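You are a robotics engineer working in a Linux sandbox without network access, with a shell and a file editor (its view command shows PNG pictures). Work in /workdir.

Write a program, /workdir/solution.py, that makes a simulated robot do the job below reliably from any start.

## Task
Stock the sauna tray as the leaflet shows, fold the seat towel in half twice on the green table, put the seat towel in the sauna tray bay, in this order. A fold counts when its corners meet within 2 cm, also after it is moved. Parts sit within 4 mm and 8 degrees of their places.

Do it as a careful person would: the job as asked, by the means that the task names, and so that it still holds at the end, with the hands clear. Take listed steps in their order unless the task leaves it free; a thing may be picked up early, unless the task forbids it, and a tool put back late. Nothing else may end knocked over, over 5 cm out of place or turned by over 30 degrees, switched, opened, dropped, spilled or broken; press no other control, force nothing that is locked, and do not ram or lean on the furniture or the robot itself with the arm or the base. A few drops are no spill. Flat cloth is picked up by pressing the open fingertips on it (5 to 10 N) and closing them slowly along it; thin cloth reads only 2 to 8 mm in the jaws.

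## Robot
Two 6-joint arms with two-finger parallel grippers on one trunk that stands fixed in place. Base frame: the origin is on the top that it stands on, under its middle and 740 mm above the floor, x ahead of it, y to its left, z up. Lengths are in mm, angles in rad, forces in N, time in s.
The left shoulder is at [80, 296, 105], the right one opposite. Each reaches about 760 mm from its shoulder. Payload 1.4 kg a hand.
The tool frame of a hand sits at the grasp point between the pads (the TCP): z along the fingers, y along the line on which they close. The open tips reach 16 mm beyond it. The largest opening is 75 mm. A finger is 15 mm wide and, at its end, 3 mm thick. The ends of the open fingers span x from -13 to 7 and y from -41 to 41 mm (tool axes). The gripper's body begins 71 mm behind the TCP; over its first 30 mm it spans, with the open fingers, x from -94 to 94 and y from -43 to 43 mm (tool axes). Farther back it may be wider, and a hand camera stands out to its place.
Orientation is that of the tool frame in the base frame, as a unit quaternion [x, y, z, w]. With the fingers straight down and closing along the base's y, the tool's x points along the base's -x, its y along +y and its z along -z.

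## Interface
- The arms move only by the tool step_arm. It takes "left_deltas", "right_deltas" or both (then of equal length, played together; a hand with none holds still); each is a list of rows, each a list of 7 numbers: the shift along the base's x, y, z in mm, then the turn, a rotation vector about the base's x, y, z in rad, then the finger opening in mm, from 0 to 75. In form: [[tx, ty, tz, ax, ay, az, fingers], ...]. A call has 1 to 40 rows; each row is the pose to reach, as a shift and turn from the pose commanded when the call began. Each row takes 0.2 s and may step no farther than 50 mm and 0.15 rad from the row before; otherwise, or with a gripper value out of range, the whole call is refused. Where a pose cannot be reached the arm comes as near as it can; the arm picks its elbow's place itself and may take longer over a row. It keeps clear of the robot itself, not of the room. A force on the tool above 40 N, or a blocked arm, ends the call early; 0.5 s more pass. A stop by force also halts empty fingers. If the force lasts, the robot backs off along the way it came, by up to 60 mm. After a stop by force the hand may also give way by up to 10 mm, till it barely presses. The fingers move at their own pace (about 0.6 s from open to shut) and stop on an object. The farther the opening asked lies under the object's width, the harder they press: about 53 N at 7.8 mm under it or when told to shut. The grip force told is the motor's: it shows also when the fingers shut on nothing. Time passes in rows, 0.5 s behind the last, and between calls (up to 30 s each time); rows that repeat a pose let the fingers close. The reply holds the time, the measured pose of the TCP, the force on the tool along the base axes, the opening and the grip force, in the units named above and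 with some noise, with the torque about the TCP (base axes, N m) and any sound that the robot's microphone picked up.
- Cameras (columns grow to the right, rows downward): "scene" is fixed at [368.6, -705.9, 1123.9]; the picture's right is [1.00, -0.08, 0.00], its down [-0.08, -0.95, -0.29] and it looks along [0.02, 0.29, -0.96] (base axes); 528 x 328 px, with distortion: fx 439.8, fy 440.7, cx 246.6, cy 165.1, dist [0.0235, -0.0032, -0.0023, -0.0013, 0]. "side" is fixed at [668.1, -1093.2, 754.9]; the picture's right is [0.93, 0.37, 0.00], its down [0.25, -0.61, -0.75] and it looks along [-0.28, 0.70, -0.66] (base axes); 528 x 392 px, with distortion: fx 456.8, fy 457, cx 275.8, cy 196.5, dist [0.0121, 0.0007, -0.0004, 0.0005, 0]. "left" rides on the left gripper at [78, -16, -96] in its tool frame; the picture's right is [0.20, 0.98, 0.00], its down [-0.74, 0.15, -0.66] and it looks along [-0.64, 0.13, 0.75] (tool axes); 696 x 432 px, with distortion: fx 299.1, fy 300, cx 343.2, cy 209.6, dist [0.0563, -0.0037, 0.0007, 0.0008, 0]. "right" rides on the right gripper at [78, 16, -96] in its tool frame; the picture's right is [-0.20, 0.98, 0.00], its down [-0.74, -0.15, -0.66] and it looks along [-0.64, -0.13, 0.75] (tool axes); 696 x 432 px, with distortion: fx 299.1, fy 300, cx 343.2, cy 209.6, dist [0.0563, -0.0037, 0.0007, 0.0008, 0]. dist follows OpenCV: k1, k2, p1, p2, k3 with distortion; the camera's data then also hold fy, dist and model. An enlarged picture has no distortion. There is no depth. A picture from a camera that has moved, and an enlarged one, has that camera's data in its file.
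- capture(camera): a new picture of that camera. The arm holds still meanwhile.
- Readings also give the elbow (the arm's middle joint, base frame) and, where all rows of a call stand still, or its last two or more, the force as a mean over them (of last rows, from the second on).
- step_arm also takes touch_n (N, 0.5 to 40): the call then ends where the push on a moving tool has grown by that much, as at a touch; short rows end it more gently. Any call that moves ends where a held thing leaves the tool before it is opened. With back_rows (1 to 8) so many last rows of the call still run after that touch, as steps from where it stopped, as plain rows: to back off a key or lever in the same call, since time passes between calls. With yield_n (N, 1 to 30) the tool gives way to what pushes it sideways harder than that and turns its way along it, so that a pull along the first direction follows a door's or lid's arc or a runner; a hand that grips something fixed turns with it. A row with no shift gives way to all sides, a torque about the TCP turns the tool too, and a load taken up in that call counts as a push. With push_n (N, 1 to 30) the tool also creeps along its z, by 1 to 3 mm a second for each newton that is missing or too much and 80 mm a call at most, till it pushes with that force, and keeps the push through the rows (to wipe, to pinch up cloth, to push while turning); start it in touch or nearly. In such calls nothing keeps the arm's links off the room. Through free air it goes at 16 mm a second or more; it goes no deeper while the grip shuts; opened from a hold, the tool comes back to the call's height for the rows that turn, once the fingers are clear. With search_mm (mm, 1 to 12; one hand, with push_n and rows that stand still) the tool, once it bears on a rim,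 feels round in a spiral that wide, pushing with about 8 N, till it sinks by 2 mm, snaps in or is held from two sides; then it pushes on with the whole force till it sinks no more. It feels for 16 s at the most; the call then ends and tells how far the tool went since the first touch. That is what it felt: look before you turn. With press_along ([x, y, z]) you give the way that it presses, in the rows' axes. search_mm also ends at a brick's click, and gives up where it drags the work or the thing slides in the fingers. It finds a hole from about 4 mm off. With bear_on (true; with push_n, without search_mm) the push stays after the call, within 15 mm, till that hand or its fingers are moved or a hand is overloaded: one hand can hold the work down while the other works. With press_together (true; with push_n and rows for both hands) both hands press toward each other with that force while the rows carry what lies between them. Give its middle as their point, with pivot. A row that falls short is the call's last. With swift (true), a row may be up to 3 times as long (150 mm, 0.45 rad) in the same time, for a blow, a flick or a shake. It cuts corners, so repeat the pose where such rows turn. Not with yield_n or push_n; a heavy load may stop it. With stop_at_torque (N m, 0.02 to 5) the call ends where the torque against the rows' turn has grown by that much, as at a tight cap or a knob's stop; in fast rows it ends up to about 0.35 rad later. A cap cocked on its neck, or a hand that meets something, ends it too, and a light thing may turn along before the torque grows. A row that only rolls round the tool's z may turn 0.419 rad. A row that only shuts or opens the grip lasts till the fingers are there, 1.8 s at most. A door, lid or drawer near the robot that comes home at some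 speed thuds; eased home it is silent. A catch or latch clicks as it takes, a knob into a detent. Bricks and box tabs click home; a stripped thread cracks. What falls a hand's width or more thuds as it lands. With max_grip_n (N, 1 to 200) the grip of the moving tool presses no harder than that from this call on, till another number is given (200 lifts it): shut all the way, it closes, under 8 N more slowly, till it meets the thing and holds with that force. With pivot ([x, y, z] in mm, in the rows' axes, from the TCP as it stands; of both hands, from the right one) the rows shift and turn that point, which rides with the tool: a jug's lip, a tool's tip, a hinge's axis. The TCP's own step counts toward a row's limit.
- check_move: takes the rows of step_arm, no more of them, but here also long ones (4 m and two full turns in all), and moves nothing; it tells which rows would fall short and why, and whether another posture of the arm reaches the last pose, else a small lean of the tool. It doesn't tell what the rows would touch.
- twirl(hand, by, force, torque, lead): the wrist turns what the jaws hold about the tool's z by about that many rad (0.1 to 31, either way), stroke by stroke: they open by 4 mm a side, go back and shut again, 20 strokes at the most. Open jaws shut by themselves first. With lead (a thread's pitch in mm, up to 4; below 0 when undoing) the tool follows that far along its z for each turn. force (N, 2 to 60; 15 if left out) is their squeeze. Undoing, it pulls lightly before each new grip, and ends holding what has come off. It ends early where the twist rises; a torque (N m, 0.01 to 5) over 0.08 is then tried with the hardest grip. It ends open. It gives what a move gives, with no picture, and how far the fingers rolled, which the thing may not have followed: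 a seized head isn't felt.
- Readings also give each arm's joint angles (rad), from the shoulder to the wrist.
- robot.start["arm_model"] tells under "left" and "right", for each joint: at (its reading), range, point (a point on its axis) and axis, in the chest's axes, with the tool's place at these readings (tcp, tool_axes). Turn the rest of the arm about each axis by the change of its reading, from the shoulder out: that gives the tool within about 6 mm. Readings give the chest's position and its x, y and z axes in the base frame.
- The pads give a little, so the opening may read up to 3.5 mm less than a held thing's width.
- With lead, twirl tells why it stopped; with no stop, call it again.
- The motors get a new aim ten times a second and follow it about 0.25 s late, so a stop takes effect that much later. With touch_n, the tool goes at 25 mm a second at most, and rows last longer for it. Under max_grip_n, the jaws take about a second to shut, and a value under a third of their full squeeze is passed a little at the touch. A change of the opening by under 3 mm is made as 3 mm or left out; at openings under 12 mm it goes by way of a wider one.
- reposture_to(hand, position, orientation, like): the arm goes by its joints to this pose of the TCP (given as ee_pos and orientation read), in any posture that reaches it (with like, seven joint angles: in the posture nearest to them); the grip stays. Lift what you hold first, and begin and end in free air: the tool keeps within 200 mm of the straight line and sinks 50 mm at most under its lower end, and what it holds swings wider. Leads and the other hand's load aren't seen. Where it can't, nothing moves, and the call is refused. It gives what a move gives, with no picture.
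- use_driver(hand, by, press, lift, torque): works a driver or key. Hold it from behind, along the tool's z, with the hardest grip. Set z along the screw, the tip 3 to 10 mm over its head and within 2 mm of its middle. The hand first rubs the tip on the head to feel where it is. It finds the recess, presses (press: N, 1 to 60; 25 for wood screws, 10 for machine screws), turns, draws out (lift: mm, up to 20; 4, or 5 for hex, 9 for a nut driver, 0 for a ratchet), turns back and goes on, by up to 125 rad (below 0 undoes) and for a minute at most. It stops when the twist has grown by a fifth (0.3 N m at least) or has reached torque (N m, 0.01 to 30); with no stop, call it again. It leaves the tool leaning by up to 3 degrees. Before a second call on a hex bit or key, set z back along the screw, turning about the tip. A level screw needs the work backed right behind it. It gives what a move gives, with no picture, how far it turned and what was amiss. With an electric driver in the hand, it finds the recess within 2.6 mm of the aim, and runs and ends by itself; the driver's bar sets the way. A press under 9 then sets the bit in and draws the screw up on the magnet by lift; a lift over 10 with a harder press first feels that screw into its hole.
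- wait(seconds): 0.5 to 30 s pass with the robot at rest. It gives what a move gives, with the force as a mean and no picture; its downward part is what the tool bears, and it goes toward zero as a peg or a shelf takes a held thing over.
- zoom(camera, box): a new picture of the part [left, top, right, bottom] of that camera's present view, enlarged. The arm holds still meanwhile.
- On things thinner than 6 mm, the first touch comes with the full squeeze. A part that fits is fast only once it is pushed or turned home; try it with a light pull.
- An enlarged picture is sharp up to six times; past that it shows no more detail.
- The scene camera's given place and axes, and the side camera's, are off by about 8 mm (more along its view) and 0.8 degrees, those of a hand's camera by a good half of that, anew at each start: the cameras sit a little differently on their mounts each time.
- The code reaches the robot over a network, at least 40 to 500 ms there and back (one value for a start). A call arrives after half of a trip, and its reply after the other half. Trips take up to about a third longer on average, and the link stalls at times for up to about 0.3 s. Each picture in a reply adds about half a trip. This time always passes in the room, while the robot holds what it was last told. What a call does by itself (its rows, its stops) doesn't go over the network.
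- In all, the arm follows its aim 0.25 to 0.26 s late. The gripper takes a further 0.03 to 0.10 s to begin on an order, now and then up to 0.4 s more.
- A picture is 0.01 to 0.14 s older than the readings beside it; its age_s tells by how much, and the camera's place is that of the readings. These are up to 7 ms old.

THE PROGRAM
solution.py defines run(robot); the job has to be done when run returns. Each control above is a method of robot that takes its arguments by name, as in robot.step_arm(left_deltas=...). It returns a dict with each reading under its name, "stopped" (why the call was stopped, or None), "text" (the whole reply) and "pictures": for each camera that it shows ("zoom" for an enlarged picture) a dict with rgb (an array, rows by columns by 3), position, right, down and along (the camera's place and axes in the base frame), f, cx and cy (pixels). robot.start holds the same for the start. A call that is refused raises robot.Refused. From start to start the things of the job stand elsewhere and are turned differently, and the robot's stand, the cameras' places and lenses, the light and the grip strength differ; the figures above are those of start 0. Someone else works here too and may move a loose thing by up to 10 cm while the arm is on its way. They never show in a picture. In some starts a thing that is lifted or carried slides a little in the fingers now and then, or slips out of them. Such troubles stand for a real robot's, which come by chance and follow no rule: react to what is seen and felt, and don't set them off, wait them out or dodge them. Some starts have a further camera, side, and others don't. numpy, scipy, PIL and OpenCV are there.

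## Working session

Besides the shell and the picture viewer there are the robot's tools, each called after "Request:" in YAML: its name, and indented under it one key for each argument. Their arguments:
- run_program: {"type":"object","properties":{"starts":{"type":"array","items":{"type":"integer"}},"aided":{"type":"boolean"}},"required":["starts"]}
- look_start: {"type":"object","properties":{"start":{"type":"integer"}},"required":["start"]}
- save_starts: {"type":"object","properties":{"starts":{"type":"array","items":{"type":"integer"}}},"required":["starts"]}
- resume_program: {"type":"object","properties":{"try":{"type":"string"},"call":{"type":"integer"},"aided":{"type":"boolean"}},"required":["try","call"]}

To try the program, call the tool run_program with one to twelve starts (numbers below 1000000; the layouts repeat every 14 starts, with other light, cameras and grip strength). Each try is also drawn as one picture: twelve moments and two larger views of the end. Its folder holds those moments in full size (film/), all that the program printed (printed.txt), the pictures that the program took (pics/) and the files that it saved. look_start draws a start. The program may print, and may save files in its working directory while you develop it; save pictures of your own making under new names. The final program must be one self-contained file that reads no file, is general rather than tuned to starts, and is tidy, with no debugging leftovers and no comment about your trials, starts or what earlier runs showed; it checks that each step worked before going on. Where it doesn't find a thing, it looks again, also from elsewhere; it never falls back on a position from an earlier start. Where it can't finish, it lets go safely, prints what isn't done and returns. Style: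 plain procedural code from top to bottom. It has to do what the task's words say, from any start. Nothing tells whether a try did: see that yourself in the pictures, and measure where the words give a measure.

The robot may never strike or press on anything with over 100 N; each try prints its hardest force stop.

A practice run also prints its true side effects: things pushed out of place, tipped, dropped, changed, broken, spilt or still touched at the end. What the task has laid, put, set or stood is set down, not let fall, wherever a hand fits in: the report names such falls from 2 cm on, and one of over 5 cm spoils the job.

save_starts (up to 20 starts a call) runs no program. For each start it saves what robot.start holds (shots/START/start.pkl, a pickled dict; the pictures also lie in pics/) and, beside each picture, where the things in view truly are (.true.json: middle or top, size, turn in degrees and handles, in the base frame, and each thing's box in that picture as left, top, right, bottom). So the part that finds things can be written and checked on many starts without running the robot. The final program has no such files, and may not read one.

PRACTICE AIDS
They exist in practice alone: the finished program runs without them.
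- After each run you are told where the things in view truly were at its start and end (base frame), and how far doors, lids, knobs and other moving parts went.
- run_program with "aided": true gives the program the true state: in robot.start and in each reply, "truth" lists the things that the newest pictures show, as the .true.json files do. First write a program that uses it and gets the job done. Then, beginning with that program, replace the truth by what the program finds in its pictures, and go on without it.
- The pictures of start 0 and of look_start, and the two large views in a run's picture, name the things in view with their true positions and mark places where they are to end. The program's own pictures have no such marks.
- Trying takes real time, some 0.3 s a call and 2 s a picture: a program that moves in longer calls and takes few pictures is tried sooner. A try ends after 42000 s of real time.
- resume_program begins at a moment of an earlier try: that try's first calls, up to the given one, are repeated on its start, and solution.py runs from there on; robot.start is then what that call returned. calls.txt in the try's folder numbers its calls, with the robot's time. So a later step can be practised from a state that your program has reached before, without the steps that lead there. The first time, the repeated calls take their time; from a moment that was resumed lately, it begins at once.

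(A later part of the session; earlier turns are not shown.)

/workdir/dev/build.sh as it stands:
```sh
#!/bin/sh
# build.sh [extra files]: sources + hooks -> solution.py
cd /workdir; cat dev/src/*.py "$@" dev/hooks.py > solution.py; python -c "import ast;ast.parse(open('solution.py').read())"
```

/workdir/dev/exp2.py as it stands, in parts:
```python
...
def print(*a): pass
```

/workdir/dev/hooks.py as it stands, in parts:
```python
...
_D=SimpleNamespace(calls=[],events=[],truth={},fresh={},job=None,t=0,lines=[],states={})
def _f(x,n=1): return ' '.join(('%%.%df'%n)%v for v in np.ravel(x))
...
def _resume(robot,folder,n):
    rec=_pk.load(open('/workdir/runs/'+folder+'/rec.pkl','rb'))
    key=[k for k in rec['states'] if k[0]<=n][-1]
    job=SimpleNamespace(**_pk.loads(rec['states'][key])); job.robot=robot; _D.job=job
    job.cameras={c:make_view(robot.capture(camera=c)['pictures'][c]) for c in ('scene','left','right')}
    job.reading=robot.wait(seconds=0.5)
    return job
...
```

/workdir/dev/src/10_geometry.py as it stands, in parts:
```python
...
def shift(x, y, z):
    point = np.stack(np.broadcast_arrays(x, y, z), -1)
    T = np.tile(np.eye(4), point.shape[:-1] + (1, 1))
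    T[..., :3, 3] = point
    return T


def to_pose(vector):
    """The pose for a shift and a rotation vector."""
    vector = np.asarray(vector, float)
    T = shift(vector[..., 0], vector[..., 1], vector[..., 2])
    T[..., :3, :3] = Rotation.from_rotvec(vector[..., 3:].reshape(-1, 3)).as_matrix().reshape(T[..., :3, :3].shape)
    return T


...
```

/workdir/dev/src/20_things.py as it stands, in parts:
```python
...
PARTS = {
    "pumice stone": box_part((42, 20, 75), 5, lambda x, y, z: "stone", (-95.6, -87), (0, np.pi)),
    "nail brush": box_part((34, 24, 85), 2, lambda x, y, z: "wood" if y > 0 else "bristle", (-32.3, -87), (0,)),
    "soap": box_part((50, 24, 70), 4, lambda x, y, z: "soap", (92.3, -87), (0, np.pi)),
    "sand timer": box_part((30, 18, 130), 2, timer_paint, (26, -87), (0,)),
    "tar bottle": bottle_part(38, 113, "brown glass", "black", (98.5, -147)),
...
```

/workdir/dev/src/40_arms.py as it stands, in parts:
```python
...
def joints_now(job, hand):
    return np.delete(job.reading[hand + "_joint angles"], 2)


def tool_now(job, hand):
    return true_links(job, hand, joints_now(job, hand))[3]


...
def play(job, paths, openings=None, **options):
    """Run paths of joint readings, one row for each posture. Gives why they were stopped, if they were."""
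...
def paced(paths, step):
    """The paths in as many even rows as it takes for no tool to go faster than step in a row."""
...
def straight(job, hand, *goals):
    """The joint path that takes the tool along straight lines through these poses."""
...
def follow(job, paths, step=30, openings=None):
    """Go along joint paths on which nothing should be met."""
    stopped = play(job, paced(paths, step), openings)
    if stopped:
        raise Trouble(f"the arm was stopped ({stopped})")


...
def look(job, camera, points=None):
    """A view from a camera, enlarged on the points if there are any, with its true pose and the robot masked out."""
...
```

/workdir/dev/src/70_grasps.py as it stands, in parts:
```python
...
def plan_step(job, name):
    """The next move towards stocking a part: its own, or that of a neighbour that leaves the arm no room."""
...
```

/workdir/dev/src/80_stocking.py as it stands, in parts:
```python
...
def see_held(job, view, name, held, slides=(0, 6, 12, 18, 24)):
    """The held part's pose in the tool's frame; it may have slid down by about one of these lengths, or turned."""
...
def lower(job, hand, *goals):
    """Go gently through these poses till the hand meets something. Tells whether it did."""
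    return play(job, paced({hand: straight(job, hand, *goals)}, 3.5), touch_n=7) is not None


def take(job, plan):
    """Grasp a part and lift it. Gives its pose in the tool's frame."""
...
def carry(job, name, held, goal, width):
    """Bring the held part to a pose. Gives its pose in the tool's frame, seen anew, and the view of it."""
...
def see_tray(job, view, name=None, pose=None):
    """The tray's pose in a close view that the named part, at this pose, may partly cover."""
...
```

```bash
cd /workdir && cat > dev/x1.py <<'EOF'

def _way(name,held,seated,side,stages):
    part=PARTS[name]; side=np.array([*side,0.]); side=inv(seated)[:3,:3]@job_tray[:3,:3]@side; side=np.round(side)
    corner = side * part.size / 2
    lean = np.cross([0, 0, 1], side * np.minimum(3.5 / part.size, 0.15))
    poses = [to_pose([*corner - inset * side + [0, 0, 25 - sunk], *share * lean]) for share, inset, sunk in stages]
    return seated @ poses @ shift(*-corner) @ inv(held)
def _main(robot):
    global job_tray
    job=_resume(robot,'012_start4',57); name='pumice stone'; job_tray=job.tray
    plan=plan_step(job,name); held=take(job,plan)
    seat=inv(job.tray)@plan.rest
    _,view=carry(job,name,held,job.tray@shift(0,0,38)@seat,plan.width)
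    for how in ('pos','push','plain'):
      for off in [(0,0),(2,0),(-2,0),(0,2),(0,-2),(2.5,2.5),(-2.5,-2.5)] if how!='plain' else [(0,0),(1,0),(1,-1),(0,-1),(2,0),(0,0),(1,0)]:
        view=look(job,'right'); h=see_held(job,view,name,held,(0,)); tray=see_tray(job,view,name,tool_now(job,'right')@h)
        seated=tray@shift(*off,0)@seat; t0=_D.t; mid=''
        rel=lambda: _f((inv(tray@shift(*PARTS[name].pocket,5))@tool_now(job,'right')@h)[:3,3])
        if how=='pos':
            way=_way(name,h,seated,(-1,-1),[(1,3,-6),(1,3,3),(1,-5,4),(0,-5,6),(0,-3,14),(0,0,29)])
            follow(job,{'right':straight(job,'right',way[0])},8)
            stop=play(job,paced({'right':straight(job,'right',*way[1:])},4),touch_n=18)
        elif how=='push':
            way=_way(name,h,seated,(-1,-1),[(1,3,-6),(1,3,-1),(1,-5,-1),(0,-5,-1),(0,-3,-1)])
            follow(job,{'right':straight(job,'right',way[0],way[1])},8)
            path=paced({'right':straight(job,'right',*way[2:])},4)['right']
            stop=play(job,{'right':np.vstack([np.tile(joints_now(job,'right'),(3,1)),path])},push_n=3,press_along=[0,0,-1]); mid=rel()
            stop=lower(job,'right',shift(0,0,-4)@seated@inv(h)) and 'touch'
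        else:
            follow(job,{'right':straight(job,'right',shift(0,0,32)@seated@inv(h))},8)
            follow(job,{'right':straight(job,'right',shift(0,0,28)@seated@inv(h))},8); mid=rel()
            stop=lower(job,'right',shift(0,0,-4)@seated@inv(h)) and 'touch'
        print(how,off,mid,'end',rel(),'%.0fs'%(_D.t-t0),'F',_f(job.reading['right_force'],0),(stop or '')[:17])
        follow(job,{'right':straight(job,'right',shift(0,0,20)@tool_now(job,'right'),tray@shift(0,0,38)@seat@inv(h))[:13 if float(rel().split()[2])>15 else 99]},8)
EOF
dev/build.sh dev/x1.py
```

```text
(no output)
```

Request:
resume_program:
  try: "012_start4"
  call: 57
  aided: true

```text
start 4: the program ran to its end; ended at 137 s after 35 calls; force stops 0; side effects: st pumice is still touched; picture: runs/015_start4/film.png
truly, at the start (base frame, mm): tar shampoo bottle middle [276.0, -354.0, 57.0], turned 41.0 degrees; lotion bottle middle [181.0, -398.0, 52.0], turned 44.0 degrees; birch scent bottle middle [251.0, -510.0, 49.0], turned -149.0 degrees; sauna honey bottle middle [205.0, -336.0, 40.0], turned -26.0 degrees; tar soap bar middle [345.0, -394.0, 35.0], turned 67.0 degrees; sauna sand timer middle [434.0, -319.0, 9.0], turned -55.0 degrees; nail brush middle [361.0, -245.0, 43.0], turned -32.0 degrees; pumice stone middle [414.0, -196.0, 38.0], turned -63.0 degrees; seat towel middle [245.0, -123.0, 20.0], its own corners [[211.0, -122.0, 3.0], [119.0, -150.0, 8.0], [253.0, -246.0, 3.0], [328.0, 33.0, 3.0]], 31% lying open; green table top [375.0, -191.0, 0.0], turned -45.0 degrees; sauna tray bay top [541.0, -463.0, 5.0], turned -45.0 degrees; sauna tray middle [502.0, -502.0, 15.0], turned -45.0 degrees; leaflet middle [789.0, -281.0, 133.0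], turned -49.0 degrees
truly, at the end (base frame, mm): tar shampoo bottle middle [276.0, -354.0, 57.0], turned 41.0 degrees; lotion bottle middle [181.0, -398.0, 52.0], turned 44.0 degrees; birch scent bottle middle [251.0, -510.0, 49.0], turned -149.0 degrees; sauna honey bottle middle [205.0, -336.0, 40.0], turned -26.0 degrees; tar soap bar middle [345.0, -394.0, 35.0], turned 67.0 degrees; sauna sand timer middle [434.0, -319.0, 9.0], turned -55.0 degrees; nail brush middle [361.0, -245.0, 43.0], turned -32.0 degrees; pumice stone middle [370.0, -490.0, 93.0], turned -44.0 degrees; seat towel middle [245.0, -123.0, 20.0], its own corners [[211.0, -122.0, 3.0], [119.0, -150.0, 8.0], [253.0, -246.0, 3.0], [328.0, 33.0, 3.0]], 31% lying open; sauna tray bay top [541.0, -463.0, 5.0], turned -45.0 degrees; sauna tray middle [502.0, -502.0, 15.0], turned -45.0 degrees
pos (0, 0)  end 0.2 -1.0 -1.1 10s F 2 -1 8 
pos (2, 0)  end 0.4 -1.3 -1.3 9s F 0 0 10 
pos (-2, 0)  end 25.1 -0.0 -3.2 9s F 4 -4 16 
pos (0, 2)  end 1.9 1.0 1.2 11s F 1 -2 11 
<run_path>.Trouble: the right hand can't reach along its way
35 t137 END cpu 2 []
```

```bash
cd /workdir; ls; ls dev dev/src; wc -l dev/src/*.py
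```

```text
dev
pics
runs
shots
solution.py
start0
tmp
dev:
build.sh
calfit.py
crop.py
exp1.py
exp2.py
exp3.py
explib.py
gripview.py
hooks.py
kin.py
load.py
mont.py
ov.py
rp.py
src
t1.py
t10.py
t11.py
t12.py
t13.py
t14.py
t15.py
t16.py
t17.py
t18.py
t19.py
t2.py
t3.py
t4.py
t5.py
t6.py
t7.py
t8.py
t9.py
vis0.py
x1.py

dev/src:
10_geometry.py
15_body.py
20_things.py
30_vision.py
40_arms.py
50_planning.py
60_survey.py
70_grasps.py
80_stocking.py
99_run.py
  124 dev/src/10_geometry.py
   28 dev/src/15_body.py
  137 dev/src/20_things.py
  206 dev/src/30_vision.py
  134 dev/src/40_arms.py
  107 dev/src/50_planning.py
  288 dev/src/60_survey.py
  165 dev/src/70_grasps.py
  211 dev/src/80_stocking.py
   18 dev/src/99_run.py
 1418 total
```

```bash
cd /workdir; cat dev/src/10_geometry.py dev/src/15_body.py dev/src/20_things.py
```

```text
"""Stock the sauna tray, fold the seat towel in half twice and lay it in the tray's bay.

Lengths are in mm, angles in rad. A pose is a 4 x 4 matrix; most helpers also take stacks of them.
"""
from types import SimpleNamespace

import cv2
import numpy as np
from numpy.linalg import inv, norm
from scipy.optimize import least_squares
from scipy.spatial.transform import Rotation


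# ---------------------------------------------------------------- poses

def turn(axis, angle):
    """A rotation about x, y or z (axis 0, 1 or 2)."""
    angle = np.asarray(angle, float)
    i, j = (axis + 1) % 3, (axis + 2) % 3
    T = np.zeros(angle.shape + (4, 4))
    T[..., axis, axis] = T[..., 3, 3] = 1
    T[..., i, i] = T[..., j, j] = np.cos(angle)
    T[..., j, i] = np.sin(angle)
    T[..., i, j] = -np.sin(angle)
    return T


def shift(x, y, z):
    point = np.stack(np.broadcast_arrays(x, y, z), -1)
    T = np.tile(np.eye(4), point.shape[:-1] + (1, 1))
    T[..., :3, 3] = point
    return T


def to_pose(vector):
    """The pose for a shift and a rotation vector."""
    vector = np.asarray(vector, float)
    T = shift(vector[..., 0], vector[..., 1], vector[..., 2])
    T[..., :3, :3] = Rotation.from_rotvec(vector[..., 3:].reshape(-1, 3)).as_matrix().reshape(T[..., :3, :3].shape)
    return T


def to_vector(T):
    rotation = Rotation.from_matrix(T[..., :3, :3].reshape(-1, 3, 3)).as_rotvec()
    return np.concatenate([T[..., :3, 3], rotation.reshape(T.shape[:-2] + (3,))], -1)


def apply(T, points):
    return points @ np.swapaxes(T[..., :3, :3], -1, -2) + T[..., None, :3, 3]


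def unit(vector):
    return vector / np.maximum(norm(vector, axis=-1, keepdims=True), 1e-9)


def heading(vector):
    return np.arctan2(vector[..., 1], vector[..., 0])


def grid(*axes):
    """Every combination of the given values, one in a row."""
    return np.stack(np.meshgrid(*axes, indexing="ij"), -1).reshape(-1, len(axes)).astype(float)


def blend(start, end, steps):
    """Poses on the straight line from start to end, both included."""
    share = np.linspace(0, 1, steps + 1)[:, None]
    poses = to_pose(share * to_vector(inv(start) @ end))
    return start @ poses


# ---------------------------------------------------------------- the arms

SIDE = {"left": -1.0, "right": 1.0}
JOINT_LOW = np.array([-2.583, -1.536, 0.5, -1.536, 0.1, -2.059])
JOINT_HIGH = np.array([3.019, 2.059, 3.054, 1.536, 3.04, 2.059])
UPPER_ARM, FOREARM, WRIST_DROP, TOOL_OFFSET = 264.0, (245.0, 60.0), 74.0, (44.0, 166.3)
DOWN = turn(1, np.pi)


def arm_foot(hand):
    return np.array([60.0, -300.0 * SIDE[hand], 105.0])


def links(hand, q):
    """The poses of upper arm, forearm, wrist and tool for the joint angles q."""
    side = SIDE[hand]
    upper = shift(*arm_foot(hand)) @ turn(2, side * q[..., 0]) @ shift(20, 0, 0) @ turn(1, q[..., 1])
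    fore = upper @ shift(0, 0, UPPER_ARM) @ turn(1, q[..., 2] - np.pi / 2)
    wrist = fore @ shift(FOREARM[0], 0, FOREARM[1]) @ turn(1, q[..., 3] - np.pi / 2)
    tool = wrist @ shift(0, 0, -WRIST_DROP) @ turn(0, side * (np.pi / 2 - q[..., 4])) @ turn(2, -side * q[..., 5])
    return upper, fore, wrist, tool @ shift(-TOOL_OFFSET[0], 0, -TOOL_OFFSET[1]) @ DOWN


def inverse_kinematics(hand, T):
    """The elbow-up joint angles for a tool pose; NaN where it is out of reach."""
    side = SIDE[hand]
    wrist = T[..., :3, :] @ np.array([-TOOL_OFFSET[0], 0, -TOOL_OFFSET[1], 1]) - arm_foot(hand)
    yaw = heading(wrist)
    M = turn(2, -yaw) @ T @ DOWN
    pitch = np.arctan2(M[..., 0, 2], M[..., 2, 2])
    sway = np.arcsin(np.clip(M[..., 1, 2], -1, 1))
    roll = np.arctan2(M[..., 1, 0], M[..., 1, 1])
    out = norm(wrist[..., :2], axis=-1) - 20 + WRIST_DROP * np.sin(pitch)
    up = wrist[..., 2] + WRIST_DROP * np.cos(pitch)
    fore = norm(FOREARM)
    cosine = (out ** 2 + up ** 2 - UPPER_ARM ** 2 - fore ** 2) / (2 * UPPER_ARM * fore)
    bend = np.arccos(np.where(abs(cosine) < 1, cosine, np.nan))
    shoulder = np.arctan2(out, up) - np.arctan2(fore * np.sin(bend), UPPER_ARM + fore * np.cos(bend))
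    elbow = bend + np.arctan2(FOREARM[1], FOREARM[0])
    return np.stack([side * yaw, shoulder, elbow, pitch - shoulder - elbow + np.pi,
                     np.pi / 2 + side * sway, -side * roll], -1)


def joint_room(q):
    """How far the joints stay from their limits."""
    return np.nan_to_num(np.minimum(q - JOINT_LOW, JOINT_HIGH - q).min(-1), nan=-1.0)


def tool_at(point, yaw, tilt, roll=0.0):
    """Fingers down at a point, tipped forward by tilt towards the heading yaw, then rolled."""
    point = np.asarray(point, float)
    place = shift(point[..., 0], point[..., 1], point[..., 2])
    return place @ turn(2, yaw) @ turn(1, -np.asarray(tilt)) @ turn(2, roll) @ DOWN


def spheres(start, end, count):
    """Rows of centre and radius along a line."""
    return np.linspace(start, end, count, dtype=float)


def moved(T, balls):
    centres = apply(T, balls[:, :3])
    return np.concatenate([centres, np.broadcast_to(balls[:, 3:], centres.shape[:-1] + (1,))], -1)


def hand_spheres(hand, opening):
    """The convex pieces of a hand in its tool frame, each as rows of centre and radius."""
    slices = [(14, -8, 2, 3), (4, -16, 3, 3), (-8, -27, 5, 4), (-22, -39, 7, 4), (-38, -56, 10, 4), (-55, -82, 13, 4)]
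    finger = [spheres((7 - r, opening / 2 + r, z, r), (back + r, opening / 2 + r, z, r), n) for z, back, r, n in slices]
    fingers = [np.vstack(rows) * [1, side, 1, 1] for side in (-1, 1) for rows in (finger[:4], finger[3:])]
    rail = np.c_[grid(np.linspace(-82, -7, 4), np.linspace(-31, 31, 4), [-82]), np.full(16, 15)]
    motor = np.vstack([spheres((-44, 0, -112, 32), (-44, 0, -170, 38), 4), spheres((-80, -14, -108, 17), (-80, 14, -108, 17), 2)])
    camera = np.array([[86, 17 * SIDE[hand], -110, 20.0]])
    return fingers + [rail, motor, camera, spheres((-10, 0, -125, 8), (75, 14 * SIDE[hand], -122, 8), 7)]


# Upper arm, forearm and wrist in their own frames, and the foot that they stand on.
LINK_SPHERES = [np.c_[grid([0], [-14, 14], np.linspace(0, UPPER_ARM, 8)), np.full(16, 33)],
                np.vstack([spheres((0, 0, 0, 45), (60, 0, 60, 42), 3), spheres((100, 0, 60, 38), (245, 0, 60, 40), 5)]),
                np.vstack([spheres((0, 0, 0, 40), (65, 0, -WRIST_DROP, 40), 4), [[25, 0, -WRIST_DROP, 38]]])]
FOOT_SPHERES = spheres((0, 0, -75, 55), (0, 0, 0, 55), 3)


# ---------------------------------------------------------------- the things

# Colours relative to the table's green: log(red / green), log(blue / green), log(brightness).
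COLOURS = {
    "table": (0.0, 0.0, 0.0),
    "brown glass": (0.5, -0.14, -0.5),
    "black": (0.27, 0.17, -0.65),
    "white": (0.14, 0.23, 0.6),
    "label": (0.17, 0.13, 0.45),
    "blue": (-0.29, 0.67, 0.1),
    "green": (-0.31, -0.33, -0.2),
    "yellow": (0.32, -0.84, 0.17),
    "orange": (0.5, -0.74, -0.16),
    "brown cap": (0.59, -0.23, -0.25),
    "soap": (0.32, 0.09, -0.72),
    "wood": (0.26, -0.04, 0.48),
    "bristle": (0.2, 0.03, 0.22),
    "pink": (0.82, 0.42, 0.33),
    "stone": (0.16, 0.19, 0.14),
    "insert": (0.35, 0.1, -0.38),
    "tray": (0.49, -0.16, 0.05),
    "paper": (0.15, 0.22, 0.7),
    "wall": (0.82, 0.09, -0.3),
}
ROUGH = {"stone": True, "bristle": True, "wood": False}
GREY = np.array([0.15, 0.22], np.float32)
COLOUR_INDEX = {name: i for i, name in enumerate(COLOURS)}


def rounded_box(size, radius):
    """Vertices of an upright box with rounded edges."""
    size = np.array(size, float)
    directions = unit(grid([0, 0.5, 1], [0, 0.5, 1], [0, 0.5, 1])[1:])
    corner = size / 2 - radius + radius * directions
    return np.vstack([corner * sign for sign in grid([-1, 1], [-1, 1], [-1, 1])]) + [0, 0, size[2] / 2]


def rings(profile, count=48):
    """Vertices of a solid of revolution, from its (radius, height) pairs."""
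    angle = np.arange(count) * 2 * np.pi / count
    return np.vstack([np.c_[r * np.cos(angle), r * np.sin(angle), np.full(count, z)] for r, z in profile])


def box_skin(size, paint, step):
    """Rows of point, normal, area and colour that cover an upright box."""
    rows = []
    for axis in range(3):
        counts = [1 if i == axis else max(2, round(size[i] / step)) for i in range(3)]
        face = grid(*[(np.arange(n) + 0.5) / n - 0.5 for n in counts]) * size + [0, 0, size[2] / 2]
        area = np.prod(size) / size[axis] / len(face)
        for normal in (np.eye(3)[axis], -np.eye(3)[axis]):
            rows += [[*p, *normal, area, COLOUR_INDEX[paint(*p)]] for p in face + normal * size[axis] / 2]
    return np.array(rows)


def box_thing(size, radius, paint, step, **more):
    return SimpleNamespace(size=np.array(size, float), round=False, pieces=[rounded_box(size, radius)], edges=None,
                           skin=box_skin(size, paint, step), **more)


def box_part(size, radius, paint, pocket, turns):
    """A box-shaped part; turns are the headings in its pocket that look the same."""
    return box_thing(size, radius, paint, 7, pocket=pocket, turns=np.array(turns))


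def bottle_part(width, height, body, cap, pocket):
    r, neck, shoulder, label = width / 2, height - 16.0, height - 28.0, (height - 72.0, height - 42.0)
    bands = [(0, 0, r, 0, body), (r, 0, r, label[0], body), (r, label[0], r, label[1], "label"),
             (r, label[1], r, shoulder, body), (r, shoulder, 10, neck, body),
             (10, neck, 10, height, cap), (10, height, 0, height, cap)]
    rows = []
    for r0, z0, r1, z1, colour in bands:
        length = np.hypot(r1 - r0, z1 - z0)
        count = int(np.ceil(length / 10))
        for share, angle in grid((np.arange(count) + 0.5) / count, np.arange(10) * np.pi / 5):
            radius, out = r0 + share * (r1 - r0), np.array([np.cos(angle), np.sin(angle)])
            rows.append([*radius * out, z0 + share * (z1 - z0), *out * (z1 - z0) / length, (r0 - r1) / length,
                         radius * np.pi / 5 * length / count, COLOUR_INDEX[colour]])
    pieces = [rings([(r - 1, 0), (r, 1), (r, shoulder), (10, neck)]), rings([(10, neck), (10, height)])]
    return SimpleNamespace(size=np.array([width, width, height], float), round=True, pieces=pieces, edges=None,
                           skin=np.array(rows), pocket=pocket, turns=np.arange(24) * np.pi / 12)


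def timer_paint(x, y, z):
    if y > -8.9 or abs(x) > 5 or not 42 < z < 123:
        return "wood"
    return "pink" if z < 77 else "white"


# The parts in the order of the leaflet's steps, each with its pocket in the tray's frame.
PARTS = {
    "pumice stone": box_part((42, 20, 75), 5, lambda x, y, z: "stone", (-95.6, -87), (0, np.pi)),
    "nail brush": box_part((34, 24, 85), 2, lambda x, y, z: "wood" if y > 0 else "bristle", (-32.3, -87), (0,)),
    "soap": box_part((50, 24, 70), 4, lambda x, y, z: "soap", (92.3, -87), (0, np.pi)),
    "sand timer": box_part((30, 18, 130), 2, timer_paint, (26, -87), (0,)),
    "tar bottle": bottle_part(38, 113, "brown glass", "black", (98.5, -147)),
    "birch bottle": bottle_part(29, 98, "green", "yellow", (33, -147)),
    "honey bottle": bottle_part(41, 80, "orange", "brown cap", (-30.3, -147)),
    "lotion bottle": bottle_part(34, 103, "white", "blue", (-96.5, -147)),
}
PARTS["nail brush"].pieces = [rounded_box((34, 12, 85), 3) + [0, 6, 0], rounded_box((29.5, 12, 81), 1) + [0, -6, 2]]

# The tray's frame: origin under its middle, y from the pockets towards the bay.
TRAY_SIZE, TRAY_FLOOR, BAY_SIZE, BAY_MIDDLE = (270.0, 360.0, 30.0), 5.0, (256.0, 235.0), (0.0, 55.5)


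def edge_line(start, end, step):
    """Rows of point and direction along a straight edge."""
    start, end = np.array(start, float), np.array(end, float)
    count = max(2, int(norm(end - start) / step))
    share = (np.arange(count)[:, None] + 0.5) / count
    return np.c_[start + share * (end - start), np.tile(unit(end - start), (count, 1))]


def edge_frame(x, y, z, width, depth, step):
    corners = np.array([[-1, -1, 0], [1, -1, 0], [1, 1, 0], [-1, 1, 0]]) * [width / 2, depth / 2, 0] + [x, y, z]
    return np.vstack([edge_line(corners[i - 1], corners[i], step) for i in range(4)])


def tray_edges():
    """The tray's rim and the mouths of its pockets, which are 2 mm wider than their parts."""
    width, depth, top = TRAY_SIZE
    rows = [edge_frame(0, 0, top, width, depth, 8), edge_frame(*BAY_MIDDLE, top, *BAY_SIZE, 8)]
    for part in PARTS.values():
        if part.round:
            mouth = rings([(part.size[0] / 2 + 1, 0)], 28)
            rows.append(np.c_[mouth + [*part.pocket, top], np.cross([0, 0, 1], unit(mouth))])
        else:
            rows.append(edge_frame(*part.pocket, top, *part.size[:2] + 2, 4))
    return np.vstack(rows)


TRAY = box_thing(TRAY_SIZE, 0, lambda x, y, z: "insert" if y < -62 else "tray", 25)
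TRAY.edges = tray_edges()
LEAFLET, LEAFLET_LEAN = box_thing((420, 2, 297), 0, lambda x, y, z: "paper", 35), -0.47
```

```bash
cd /workdir; cat dev/src/30_vision.py dev/src/40_arms.py
```

```text
# ---------------------------------------------------------------- pictures

def make_view(picture):
    """A picture without distortion, with its lens, its given pose and its colours relative to the table's."""
    lens = np.array([[picture["f"], 0, picture["cx"]], [0, picture.get("fy", picture["f"]), picture["cy"]], [0, 0, 1]])
    rgb, hidden = picture["rgb"].astype(np.float32), np.zeros(picture["rgb"].shape[:2], np.uint8)
    if "dist" in picture:
        maps = cv2.initUndistortRectifyMap(lens, np.array(picture["dist"], float), None, lens, hidden.shape[::-1], cv2.CV_32FC1)
        rgb = cv2.remap(rgb, *maps, cv2.INTER_LINEAR, borderMode=cv2.BORDER_REPLICATE)
        hidden = cv2.remap(hidden, *maps, cv2.INTER_NEAREST, borderValue=1)
    rgb = cv2.GaussianBlur(rgb, (0, 0), 0.7)
    pose = shift(*picture["position"])
    pose[:3, :3] = Rotation.from_matrix(np.array([picture["right"], picture["down"], picture["along"]]).T).as_matrix()
    log = np.log(rgb + 8)
    colour = np.dstack([log[..., 0] - log[..., 1], log[..., 2] - log[..., 1], log.mean(2)])
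    green = (colour[..., 0] < -0.06) & (colour[..., 1] < -0.12) & (colour[..., 2] > 3.6)
    colour -= np.median(colour[green], 0) if green.mean() > 0.01 else np.array([-0.2, -0.3, 4.8], np.float32)
    return SimpleNamespace(rgb=rgb, lens=lens, pose=pose, colour=colour, size=np.array(rgb.shape[1::-1]),
                           hidden=hidden, floor=-np.inf, likeness={}, scale=lens[0, 0] / (abs(pose[2, 3]) + 100))


def to_pixels(view, points):
    """Pixels of points that are given in the camera's frame."""
    return points[..., :2] / np.maximum(points[..., 2:], 1) * view.lens.diagonal()[:2] + view.lens[:2, 2]


def project(view, points):
    return to_pixels(view, apply(inv(view.pose), np.asarray(points, float)))


def unproject(view, pixels, height):
    """Where the pixels' rays meet a level plane."""
    flat = (np.asarray(pixels, float) - view.lens[:2, 2]) / view.lens.diagonal()[:2]
    rays = np.concatenate([flat, np.ones_like(flat[..., :1])], -1) @ view.pose[:3, :3].T
    return view.pose[:3, 3] + rays * (height - view.pose[2, 3]) / np.minimum(rays[..., 2:], -1e-3)


def sample(image, pixels, outside=0):
    if not pixels.size:
        return np.zeros(pixels.shape[:-1] + image.shape[2:])
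    rows = pixels.reshape(-1, pixels.shape[-2], 2).astype(np.float32)
    values = [cv2.remap(image, block, None, cv2.INTER_LINEAR, borderValue=(outside,) * 4)
              for block in np.split(rows, range(30000, len(rows), 30000))]
    return np.concatenate(values).reshape(pixels.shape[:-1] + image.shape[2:])


def hide(view, points):
    """Mark the picture as covered by the convex body with these vertices."""
    local = apply(inv(view.pose), points)
    if (local[:, 2] > 5).sum() > 2:
        hull = cv2.convexHull(np.clip(to_pixels(view, local[local[:, 2] > 5]), -9000, 9000).astype(np.int32))
        cv2.fillConvexPoly(view.hidden, hull, 1)
        cv2.polylines(view.hidden, [hull], True, 1, 3)


def in_sight(view, pixels):
    return sample(view.hidden.astype(np.float32), pixels, 1) < 0.01


def roughness(view):
    """From 0 to 1, how speckled or ribbed the picture is within a few millimetres of each pixel."""
    light = np.uint8(np.clip(128 + 60 * view.colour[..., 2], 0, 255))
    size = 2 * int(min(4.5 * view.scale, 12)) + 1
    ripple = cv2.medianBlur(cv2.absdiff(light, cv2.medianBlur(light, size)), size)
    return np.clip((ripple.astype(np.float32) - 1) / 3, 0, 1)


def likeness(view, name):
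    """From 0 to 1, how much each pixel looks like the named colour in any light or shade."""
    if name not in view.likeness:
        target = np.array(COLOURS[name], np.float32)
        spread = 0.07 + 0.22 * norm(target[:2] - GREY)
        off = (view.colour - target) / np.float32([spread, spread, 0.5])
        if norm(target[:2] - GREY) < 0.2:
            off[..., 0] *= np.where(off[..., 0] > 0, 0.5, 1)
        view.likeness[name] = 1 / (1 + ((off ** 2).sum(2) / 3) ** 2)
        if name in ROUGH and view.scale > 0.9:
            view.likeness[name] *= 1 - 0.6 * abs(roughness(view) - ROUGH[name])
    return view.likeness[name]


def colour_scores(view, thing, poses, thinning=1):
    """For each pose, how well the thing's colours are found inside its outline and not round it."""
    if not 0 < len(poses) <= 3000:
        blocks = [colour_scores(view, thing, poses[i:i + 3000], thinning) for i in range(0, len(poses), 3000)]
        return np.concatenate([np.zeros(0), *blocks])
    skin = thing.skin[np.random.default_rng(0).permutation(len(thing.skin))[::thinning]]
    colours = skin[:, 7].astype(int)
    maps = {i: likeness(view, list(COLOURS)[i]) for i in set(colours)}
    local = inv(view.pose) @ poses
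    points = apply(local, skin[:, :3])
    pixels = to_pixels(view, points)
    normals = skin[:, 3:6] @ np.swapaxes(local[:, :3, :3], 1, 2)
    facing = np.maximum(-(normals * unit(points)).sum(-1), 0) * skin[:, 6]
    seen = facing * in_sight(view, pixels)
    areas = np.array([(0.4 * facing + 0.6 * seen)[:, colours == i].sum(1) + 1 for i in maps])
    matches = np.array([(sample(maps[i], pixels[:, colours == i]) * seen[:, colours == i]).sum(1) for i in maps])
    inside = (matches / areas ** 0.6).sum(0) / (areas ** 0.4).sum(0)

    outward = rings([(1, 0)], 12)[:, :2]
    extreme = np.take_along_axis(pixels, (pixels @ outward.T).argmax(1)[..., None], 1)
    margin = np.sqrt(thinning ** 0.5 * skin[:, 6].mean()) * view.lens[0, 0] / np.maximum(points[:, :1, 2:], 20)
    ring = extreme + margin * outward
    ring = np.hstack([ring + share * (np.roll(ring, 1, 1) - ring) for share in (0, 0.25, 0.5, 0.75)])
    same = np.max(list(maps.values()), 0) * (1 - view.hidden)
    return inside - 0.6 * sample(same, ring, 0.2).mean(1)


def outline(view, thing, pose):
    """Rows of point and direction, in the thing's frame, along the edges that it shows in the view."""
    if thing.edges is not None:
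        return thing.edges
    local = inv(view.pose) @ pose
    flat = [to_pixels(view, apply(local, piece)).astype(np.float32) for piece in thing.pieces]
    hulls = [cv2.convexHull(pixels, returnPoints=False)[:, 0] for pixels in flat]
    rows = []
    for i, piece in enumerate(thing.pieces):
        loop = piece[np.r_[hulls[i], hulls[i][0]]]
        along = np.r_[0, np.cumsum(norm(np.diff(to_pixels(view, apply(local, loop)), axis=0), axis=1))]
        at = np.linspace(0, along[-1], 120 if i == 0 else 40, endpoint=False)
        points = np.stack([np.interp(at, along, axis) for axis in loop.T], 1)
        directions = unit(np.diff(loop, axis=0))[np.searchsorted(along, at, "right") - 1]
        others = [flat[j][hulls[j]] for j in range(len(flat)) if j != i]
        free = [all(cv2.pointPolygonTest(other, (float(u), float(v)), True) < -1 for other in others)
                for u, v in to_pixels(view, apply(local, points))]
        rows.append(np.c_[points, directions][free])
    rows = np.vstack(rows)
    return rows[apply(pose, rows[:, :3])[:, 2] > view.floor]


def edge_pixels(view, edges, pose):
    """The edges' pixels and their unit directions along and across."""
    pixels = project(view, apply(pose, edges[:, :3]))
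    along = unit(project(view, apply(pose, edges[:, :3] + 0.1 * edges[:, 3:])) - pixels)
    return pixels, along, along[:, ::-1] * [1, -1]


def edge_scores(view, edges, poses, blur):
    """For poses close to the first, how well their edges fall on the picture's."""
    image = cv2.GaussianBlur(np.log(view.rgb + 12), (0, 0), blur)
    gx, gy = blur * cv2.Sobel(image, -1, 1, 0), blur * cv2.Sobel(image, -1, 0, 1)
    xx, xy, yy = (gx * gx).sum(2), (gx * gy).sum(2), (gy * gy).sum(2)
    field = np.dstack([xx - yy, 2 * xy]) * ((1 - view.hidden) / (xx + yy + 0.3))[..., None]
    angle = 2 * heading(edge_pixels(view, edges, poses[0])[2])
    found = sample(field, project(view, apply(poses, edges[:, :3])))
    return (found[..., 0] @ np.cos(angle) + found[..., 1] @ np.sin(angle)) / len(edges)


def fit_edges(view, thing, pose, expected, doubt, reach):
    """Move a pose till the thing's edges lie on the picture's, searching about reach pixels across them.

    Gives the pose, the information that the picture holds about it, and the share of the edges
    in sight that was found.
    """
    length = 2 if thing.edges is not None else np.clip(3 * view.scale, 2, 7)
    for width in np.geomspace(reach, 1, 10):
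        edges = outline(view, thing, pose)
        pixels, along, across = edge_pixels(view, edges, pose)
        steps = np.arange(-2.5 * width - 1.5, 2.5 * width + 1.6, 0.5)
        lines = pixels[:, None] + across[:, None] * steps[:, None]
        profile = np.mean([sample(view.rgb, lines + k * along[:, None]) for k in np.linspace(-length, length, 7)], 0)
        change, grey = profile[:, 2:] - profile[:, :-2], unit(profile[:, 1:-1] + 8)
        lighter = (change * grey).sum(2, keepdims=True)
        slope = np.hypot(lighter[..., 0], 2 * norm(change - lighter * grey, axis=2)) / np.sqrt(profile.mean((1, 2)) + 10)[:, None]
        before, middle, after = slope[:, :-2], slope[:, 1:-1], slope[:, 2:]
        peaks = (middle >= before) * (middle >= after) * np.sqrt(middle) * np.exp(-0.5 * (steps[2:-2] / width) ** 2)
        best = np.arange(len(edges)), peaks.argmax(1)
        bend = np.minimum(before[best] - 2 * middle[best] + after[best], -1e-6)
        offset = steps[2:-2][best[1]] + np.clip(0.25 * (before[best] - after[best]) / bend, -0.5, 0.5)
        seen = in_sight(view, lines[:, [0, -1]]).all(1)
        weight = seen * (peaks[best] > 0) * np.minimum(middle[best] / 0.7, 1) ** 2 / (1 + (1.5 * offset / width) ** 2)
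        nudged = project(view, apply(pose @ to_pose(np.eye(6) * 1e-4), edges[:, :3]))
        jacobian = ((nudged - pixels) * across).sum(-1).T / 1e-4
        trust = (1 if thing.edges is not None else 0.25 / (1 + (0.5 * view.scale) ** 2)) / width
        information = trust * jacobian.T @ (jacobian * weight[:, None])
        pull = trust * jacobian.T @ (weight * offset) - inv(doubt) @ to_vector(inv(expected) @ pose)
        pose = pose @ to_pose(np.linalg.solve(information + inv(doubt), pull))
    return pose, information, weight.sum() / max(seen.sum(), 20)


def doubt_about(pose, centre, shifts, turns):
    """The covariance, in the pose's frame, of shifts along and turns about the axes of the pose centre."""
    spread = np.r_[np.broadcast_to(shifts, 3), np.broadcast_to(turns, 3)]
    moves = to_vector(inv(pose) @ centre @ to_pose(np.diag(spread) * 1e-3) @ inv(centre) @ pose) * 1e3
    return moves.T @ moves


DRAWS = np.vstack([np.zeros(6), np.random.default_rng(0).normal(size=(399, 6))])


def locate(view, thing, expected, doubt):
    """Find a thing near its expected pose; doubt is that pose's covariance in its own frame."""
    pose, spread = expected, np.linalg.cholesky(doubt + 1e-10 * np.eye(6))
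    for scale in (1.4, 0.7, 0.35, 0.2):
        poses = pose @ to_pose(scale * np.roll(DRAWS, int(scale * 10), 1) @ spread.T)
        cost = (to_vector(inv(expected) @ poses) @ inv(spread).T) ** 2
        pose = poses[(colour_scores(view, thing, poses) - 0.004 * cost.sum(1)).argmax()]
    if thing.edges is not None:
        for scale, blur in ((0.3, 4), (0.15, 3), (0.07, 2)):
            poses = pose @ to_pose(scale * np.vstack([np.roll(DRAWS, k, 1) for k in range(3)]) @ spread.T)
            pose = poses[edge_scores(view, thing.edges, poses, blur).argmax()]
    pose, information, share = fit_edges(view, thing, pose, expected, doubt + 1e-10 * np.eye(6), 4)
    return SimpleNamespace(pose=pose, information=information, share=share,
                           colour=colour_scores(view, thing, pose[None])[0])


# ---------------------------------------------------------------- the real arms and their cameras

class Trouble(Exception):
    """A step did not work."""


# An arm's errors: offsets of its six joints, a shift of its foot, and shift and turn of its camera on the mount.
ERROR_SPREAD = np.r_[[0.012] * 3, [0.04] * 3, [4] * 3, 4, 4, 7, [0.008] * 3]
MID_POSTURE = np.array([-0.2, 0.07, 1.73, 1.34, 1.57, -0.2])


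def foot_shift(hand, errors):
    """The foot's shift, reckoned so that the joints' offsets leave the tool in place in the middle of its reach."""
    drift = links(hand, MID_POSTURE + errors[:6])[3] - links(hand, MID_POSTURE)[3]
    return shift(*errors[6:9] - drift[:3, 3])


def true_links(job, hand, q):
    errors = job.arms[hand].errors
    return foot_shift(hand, errors) @ np.array(links(hand, q + errors[:6]))


def joints_for(job, hand, T):
    """The joint readings at which the tool truly has this pose."""
    errors = job.arms[hand].errors
    return inverse_kinematics(hand, inv(foot_shift(hand, errors)) @ T) - errors[:6]


def joints_now(job, hand):
    return np.delete(job.reading[hand + "_joint angles"], 2)


def tool_now(job, hand):
    return true_links(job, hand, joints_now(job, hand))[3]


def mount(job, hand):
    return job.arms[hand].mount @ to_pose(job.arms[hand].errors[9:])


def gap(job, hand):
    return job.reading[hand + "_finger_gap"]


def body_now(job, hand):
    """The convex pieces of an arm as it stands."""
    *arm, tool = true_links(job, hand, joints_now(job, hand))
    pieces = [moved(T, balls) for T, balls in zip(arm, LINK_SPHERES)] + [moved(shift(*arm_foot(hand)), FOOT_SPHERES)]
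    return [moved(tool, balls) for balls in hand_spheres(hand, gap(job, hand))] + pieces


def play(job, paths, openings=None, **options):
    """Run paths of joint readings, one row for each posture. Gives why they were stopped, if they were."""
    count = len(next(iter(paths.values())))
    for first in range(0, count, 20):
        rows = {}
        for hand, path in paths.items():
            start, poses = links(hand, joints_now(job, hand))[3], links(hand, path[first:first + 20])[3]
            fingers = np.broadcast_to((openings or {}).get(hand, job.arms[hand].opening), count)[first:first + 20]
            rows[hand + "_deltas"] = np.c_[poses[:, :3, 3] - start[:3, 3], to_vector(poses @ inv(start))[:, 3:], fingers].tolist()
            job.arms[hand].opening = fingers[-1]
        job.reading = job.robot.step_arm(**rows, **options)
        if job.reading["stopped"]:
            return job.reading["stopped"]
    return None


def paced(paths, step):
    """The paths in as many even rows as it takes for no tool to go faster than step in a row."""
    length = 0
    for hand, path in paths.items():
        poses = links(hand, path)[3]
        moves = to_vector(inv(poses[:-1]) @ poses[1:])
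        turns = np.maximum(norm(moves[:, 3:], axis=1), 0.7 * abs(np.diff(path, axis=0)).max(1))
        length = np.maximum(length, np.maximum(norm(moves[:, :3], axis=1), 320 * turns) + 1e-6)
    along = np.r_[0, np.cumsum(length)]
    at = np.linspace(0, along[-1], int(along[-1] / step) + 2)[1:]
    return {hand: np.stack([np.interp(at, along, joint) for joint in path.T], 1) for hand, path in paths.items()}


def straight(job, hand, *goals):
    """The joint path that takes the tool along straight lines through these poses."""
    corners = [tool_now(job, hand), *goals]
    path = joints_for(job, hand, np.vstack([blend(a, b, 12) for a, b in zip(corners, corners[1:])]))
    if joint_room(path).min() < 0:
        raise Trouble(f"the {hand} hand can't reach along its way")
    return path


def follow(job, paths, step=30, openings=None):
    """Go along joint paths on which nothing should be met."""
    stopped = play(job, paced(paths, step), openings)
    if stopped:
        raise Trouble(f"the arm was stopped ({stopped})")


def settle(job, hand, goal, tolerance=0.8, tries=4):
    """Make up for the joints' friction till the tool stands at the goal."""
    for _ in range(tries):
        error = to_vector(inv(goal) @ tool_now(job, hand))
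        if max(norm(error[:3]), 80 * norm(error[3:])) < tolerance:
            break
        follow(job, {hand: straight(job, hand, goal)}, 15)


def set_fingers(job, hand, openings, **options):
    openings = np.atleast_1d(openings)
    return play(job, {hand: np.tile(joints_now(job, hand), (len(openings), 1))}, {hand: openings}, **options)


def look(job, camera, points=None):
    """A view from a camera, enlarged on the points if there are any, with its true pose and the robot masked out."""
    if points is None:
        view = make_view(job.robot.capture(camera=camera)["pictures"][camera])
    else:
        whole = job.cameras[camera]
        whole.pose = job.scene_pose if camera == "scene" else tool_now(job, camera) @ mount(job, camera)
        pixels = np.clip(project(whole, points), 0, whole.size)
        half = whole.size / 2 * np.clip((np.ptp(pixels, axis=0) / whole.size).max(), 1 / 6, 1)
        middle = np.clip((pixels.min(0) + pixels.max(0)) / 2, half, whole.size - half)
        box = np.clip(np.r_[middle - half, middle + half], 0, np.tile(whole.size, 2)).tolist()
        view = make_view(job.robot.zoom(camera=camera, box=box)["pictures"]["zoom"])
    view.pose = job.scene_pose if camera == "scene" else tool_now(job, camera) @ mount(job, camera)
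    if points is not None:
        view.scale = view.lens[0, 0] / norm(np.mean(points, 0) - view.pose[:3, 3])
    directions = unit(grid(*[(-1, 0, 1)] * 3))
    for hand in SIDE:
        pieces = body_now(job, hand)
        for balls in pieces[:5] if hand == camera else pieces:
            margin = 1.5 if hand == camera else 10
            hide(view, (balls[:, None, :3] + (balls[:, None, 3:] + margin) * directions).reshape(-1, 3))
    return view
```

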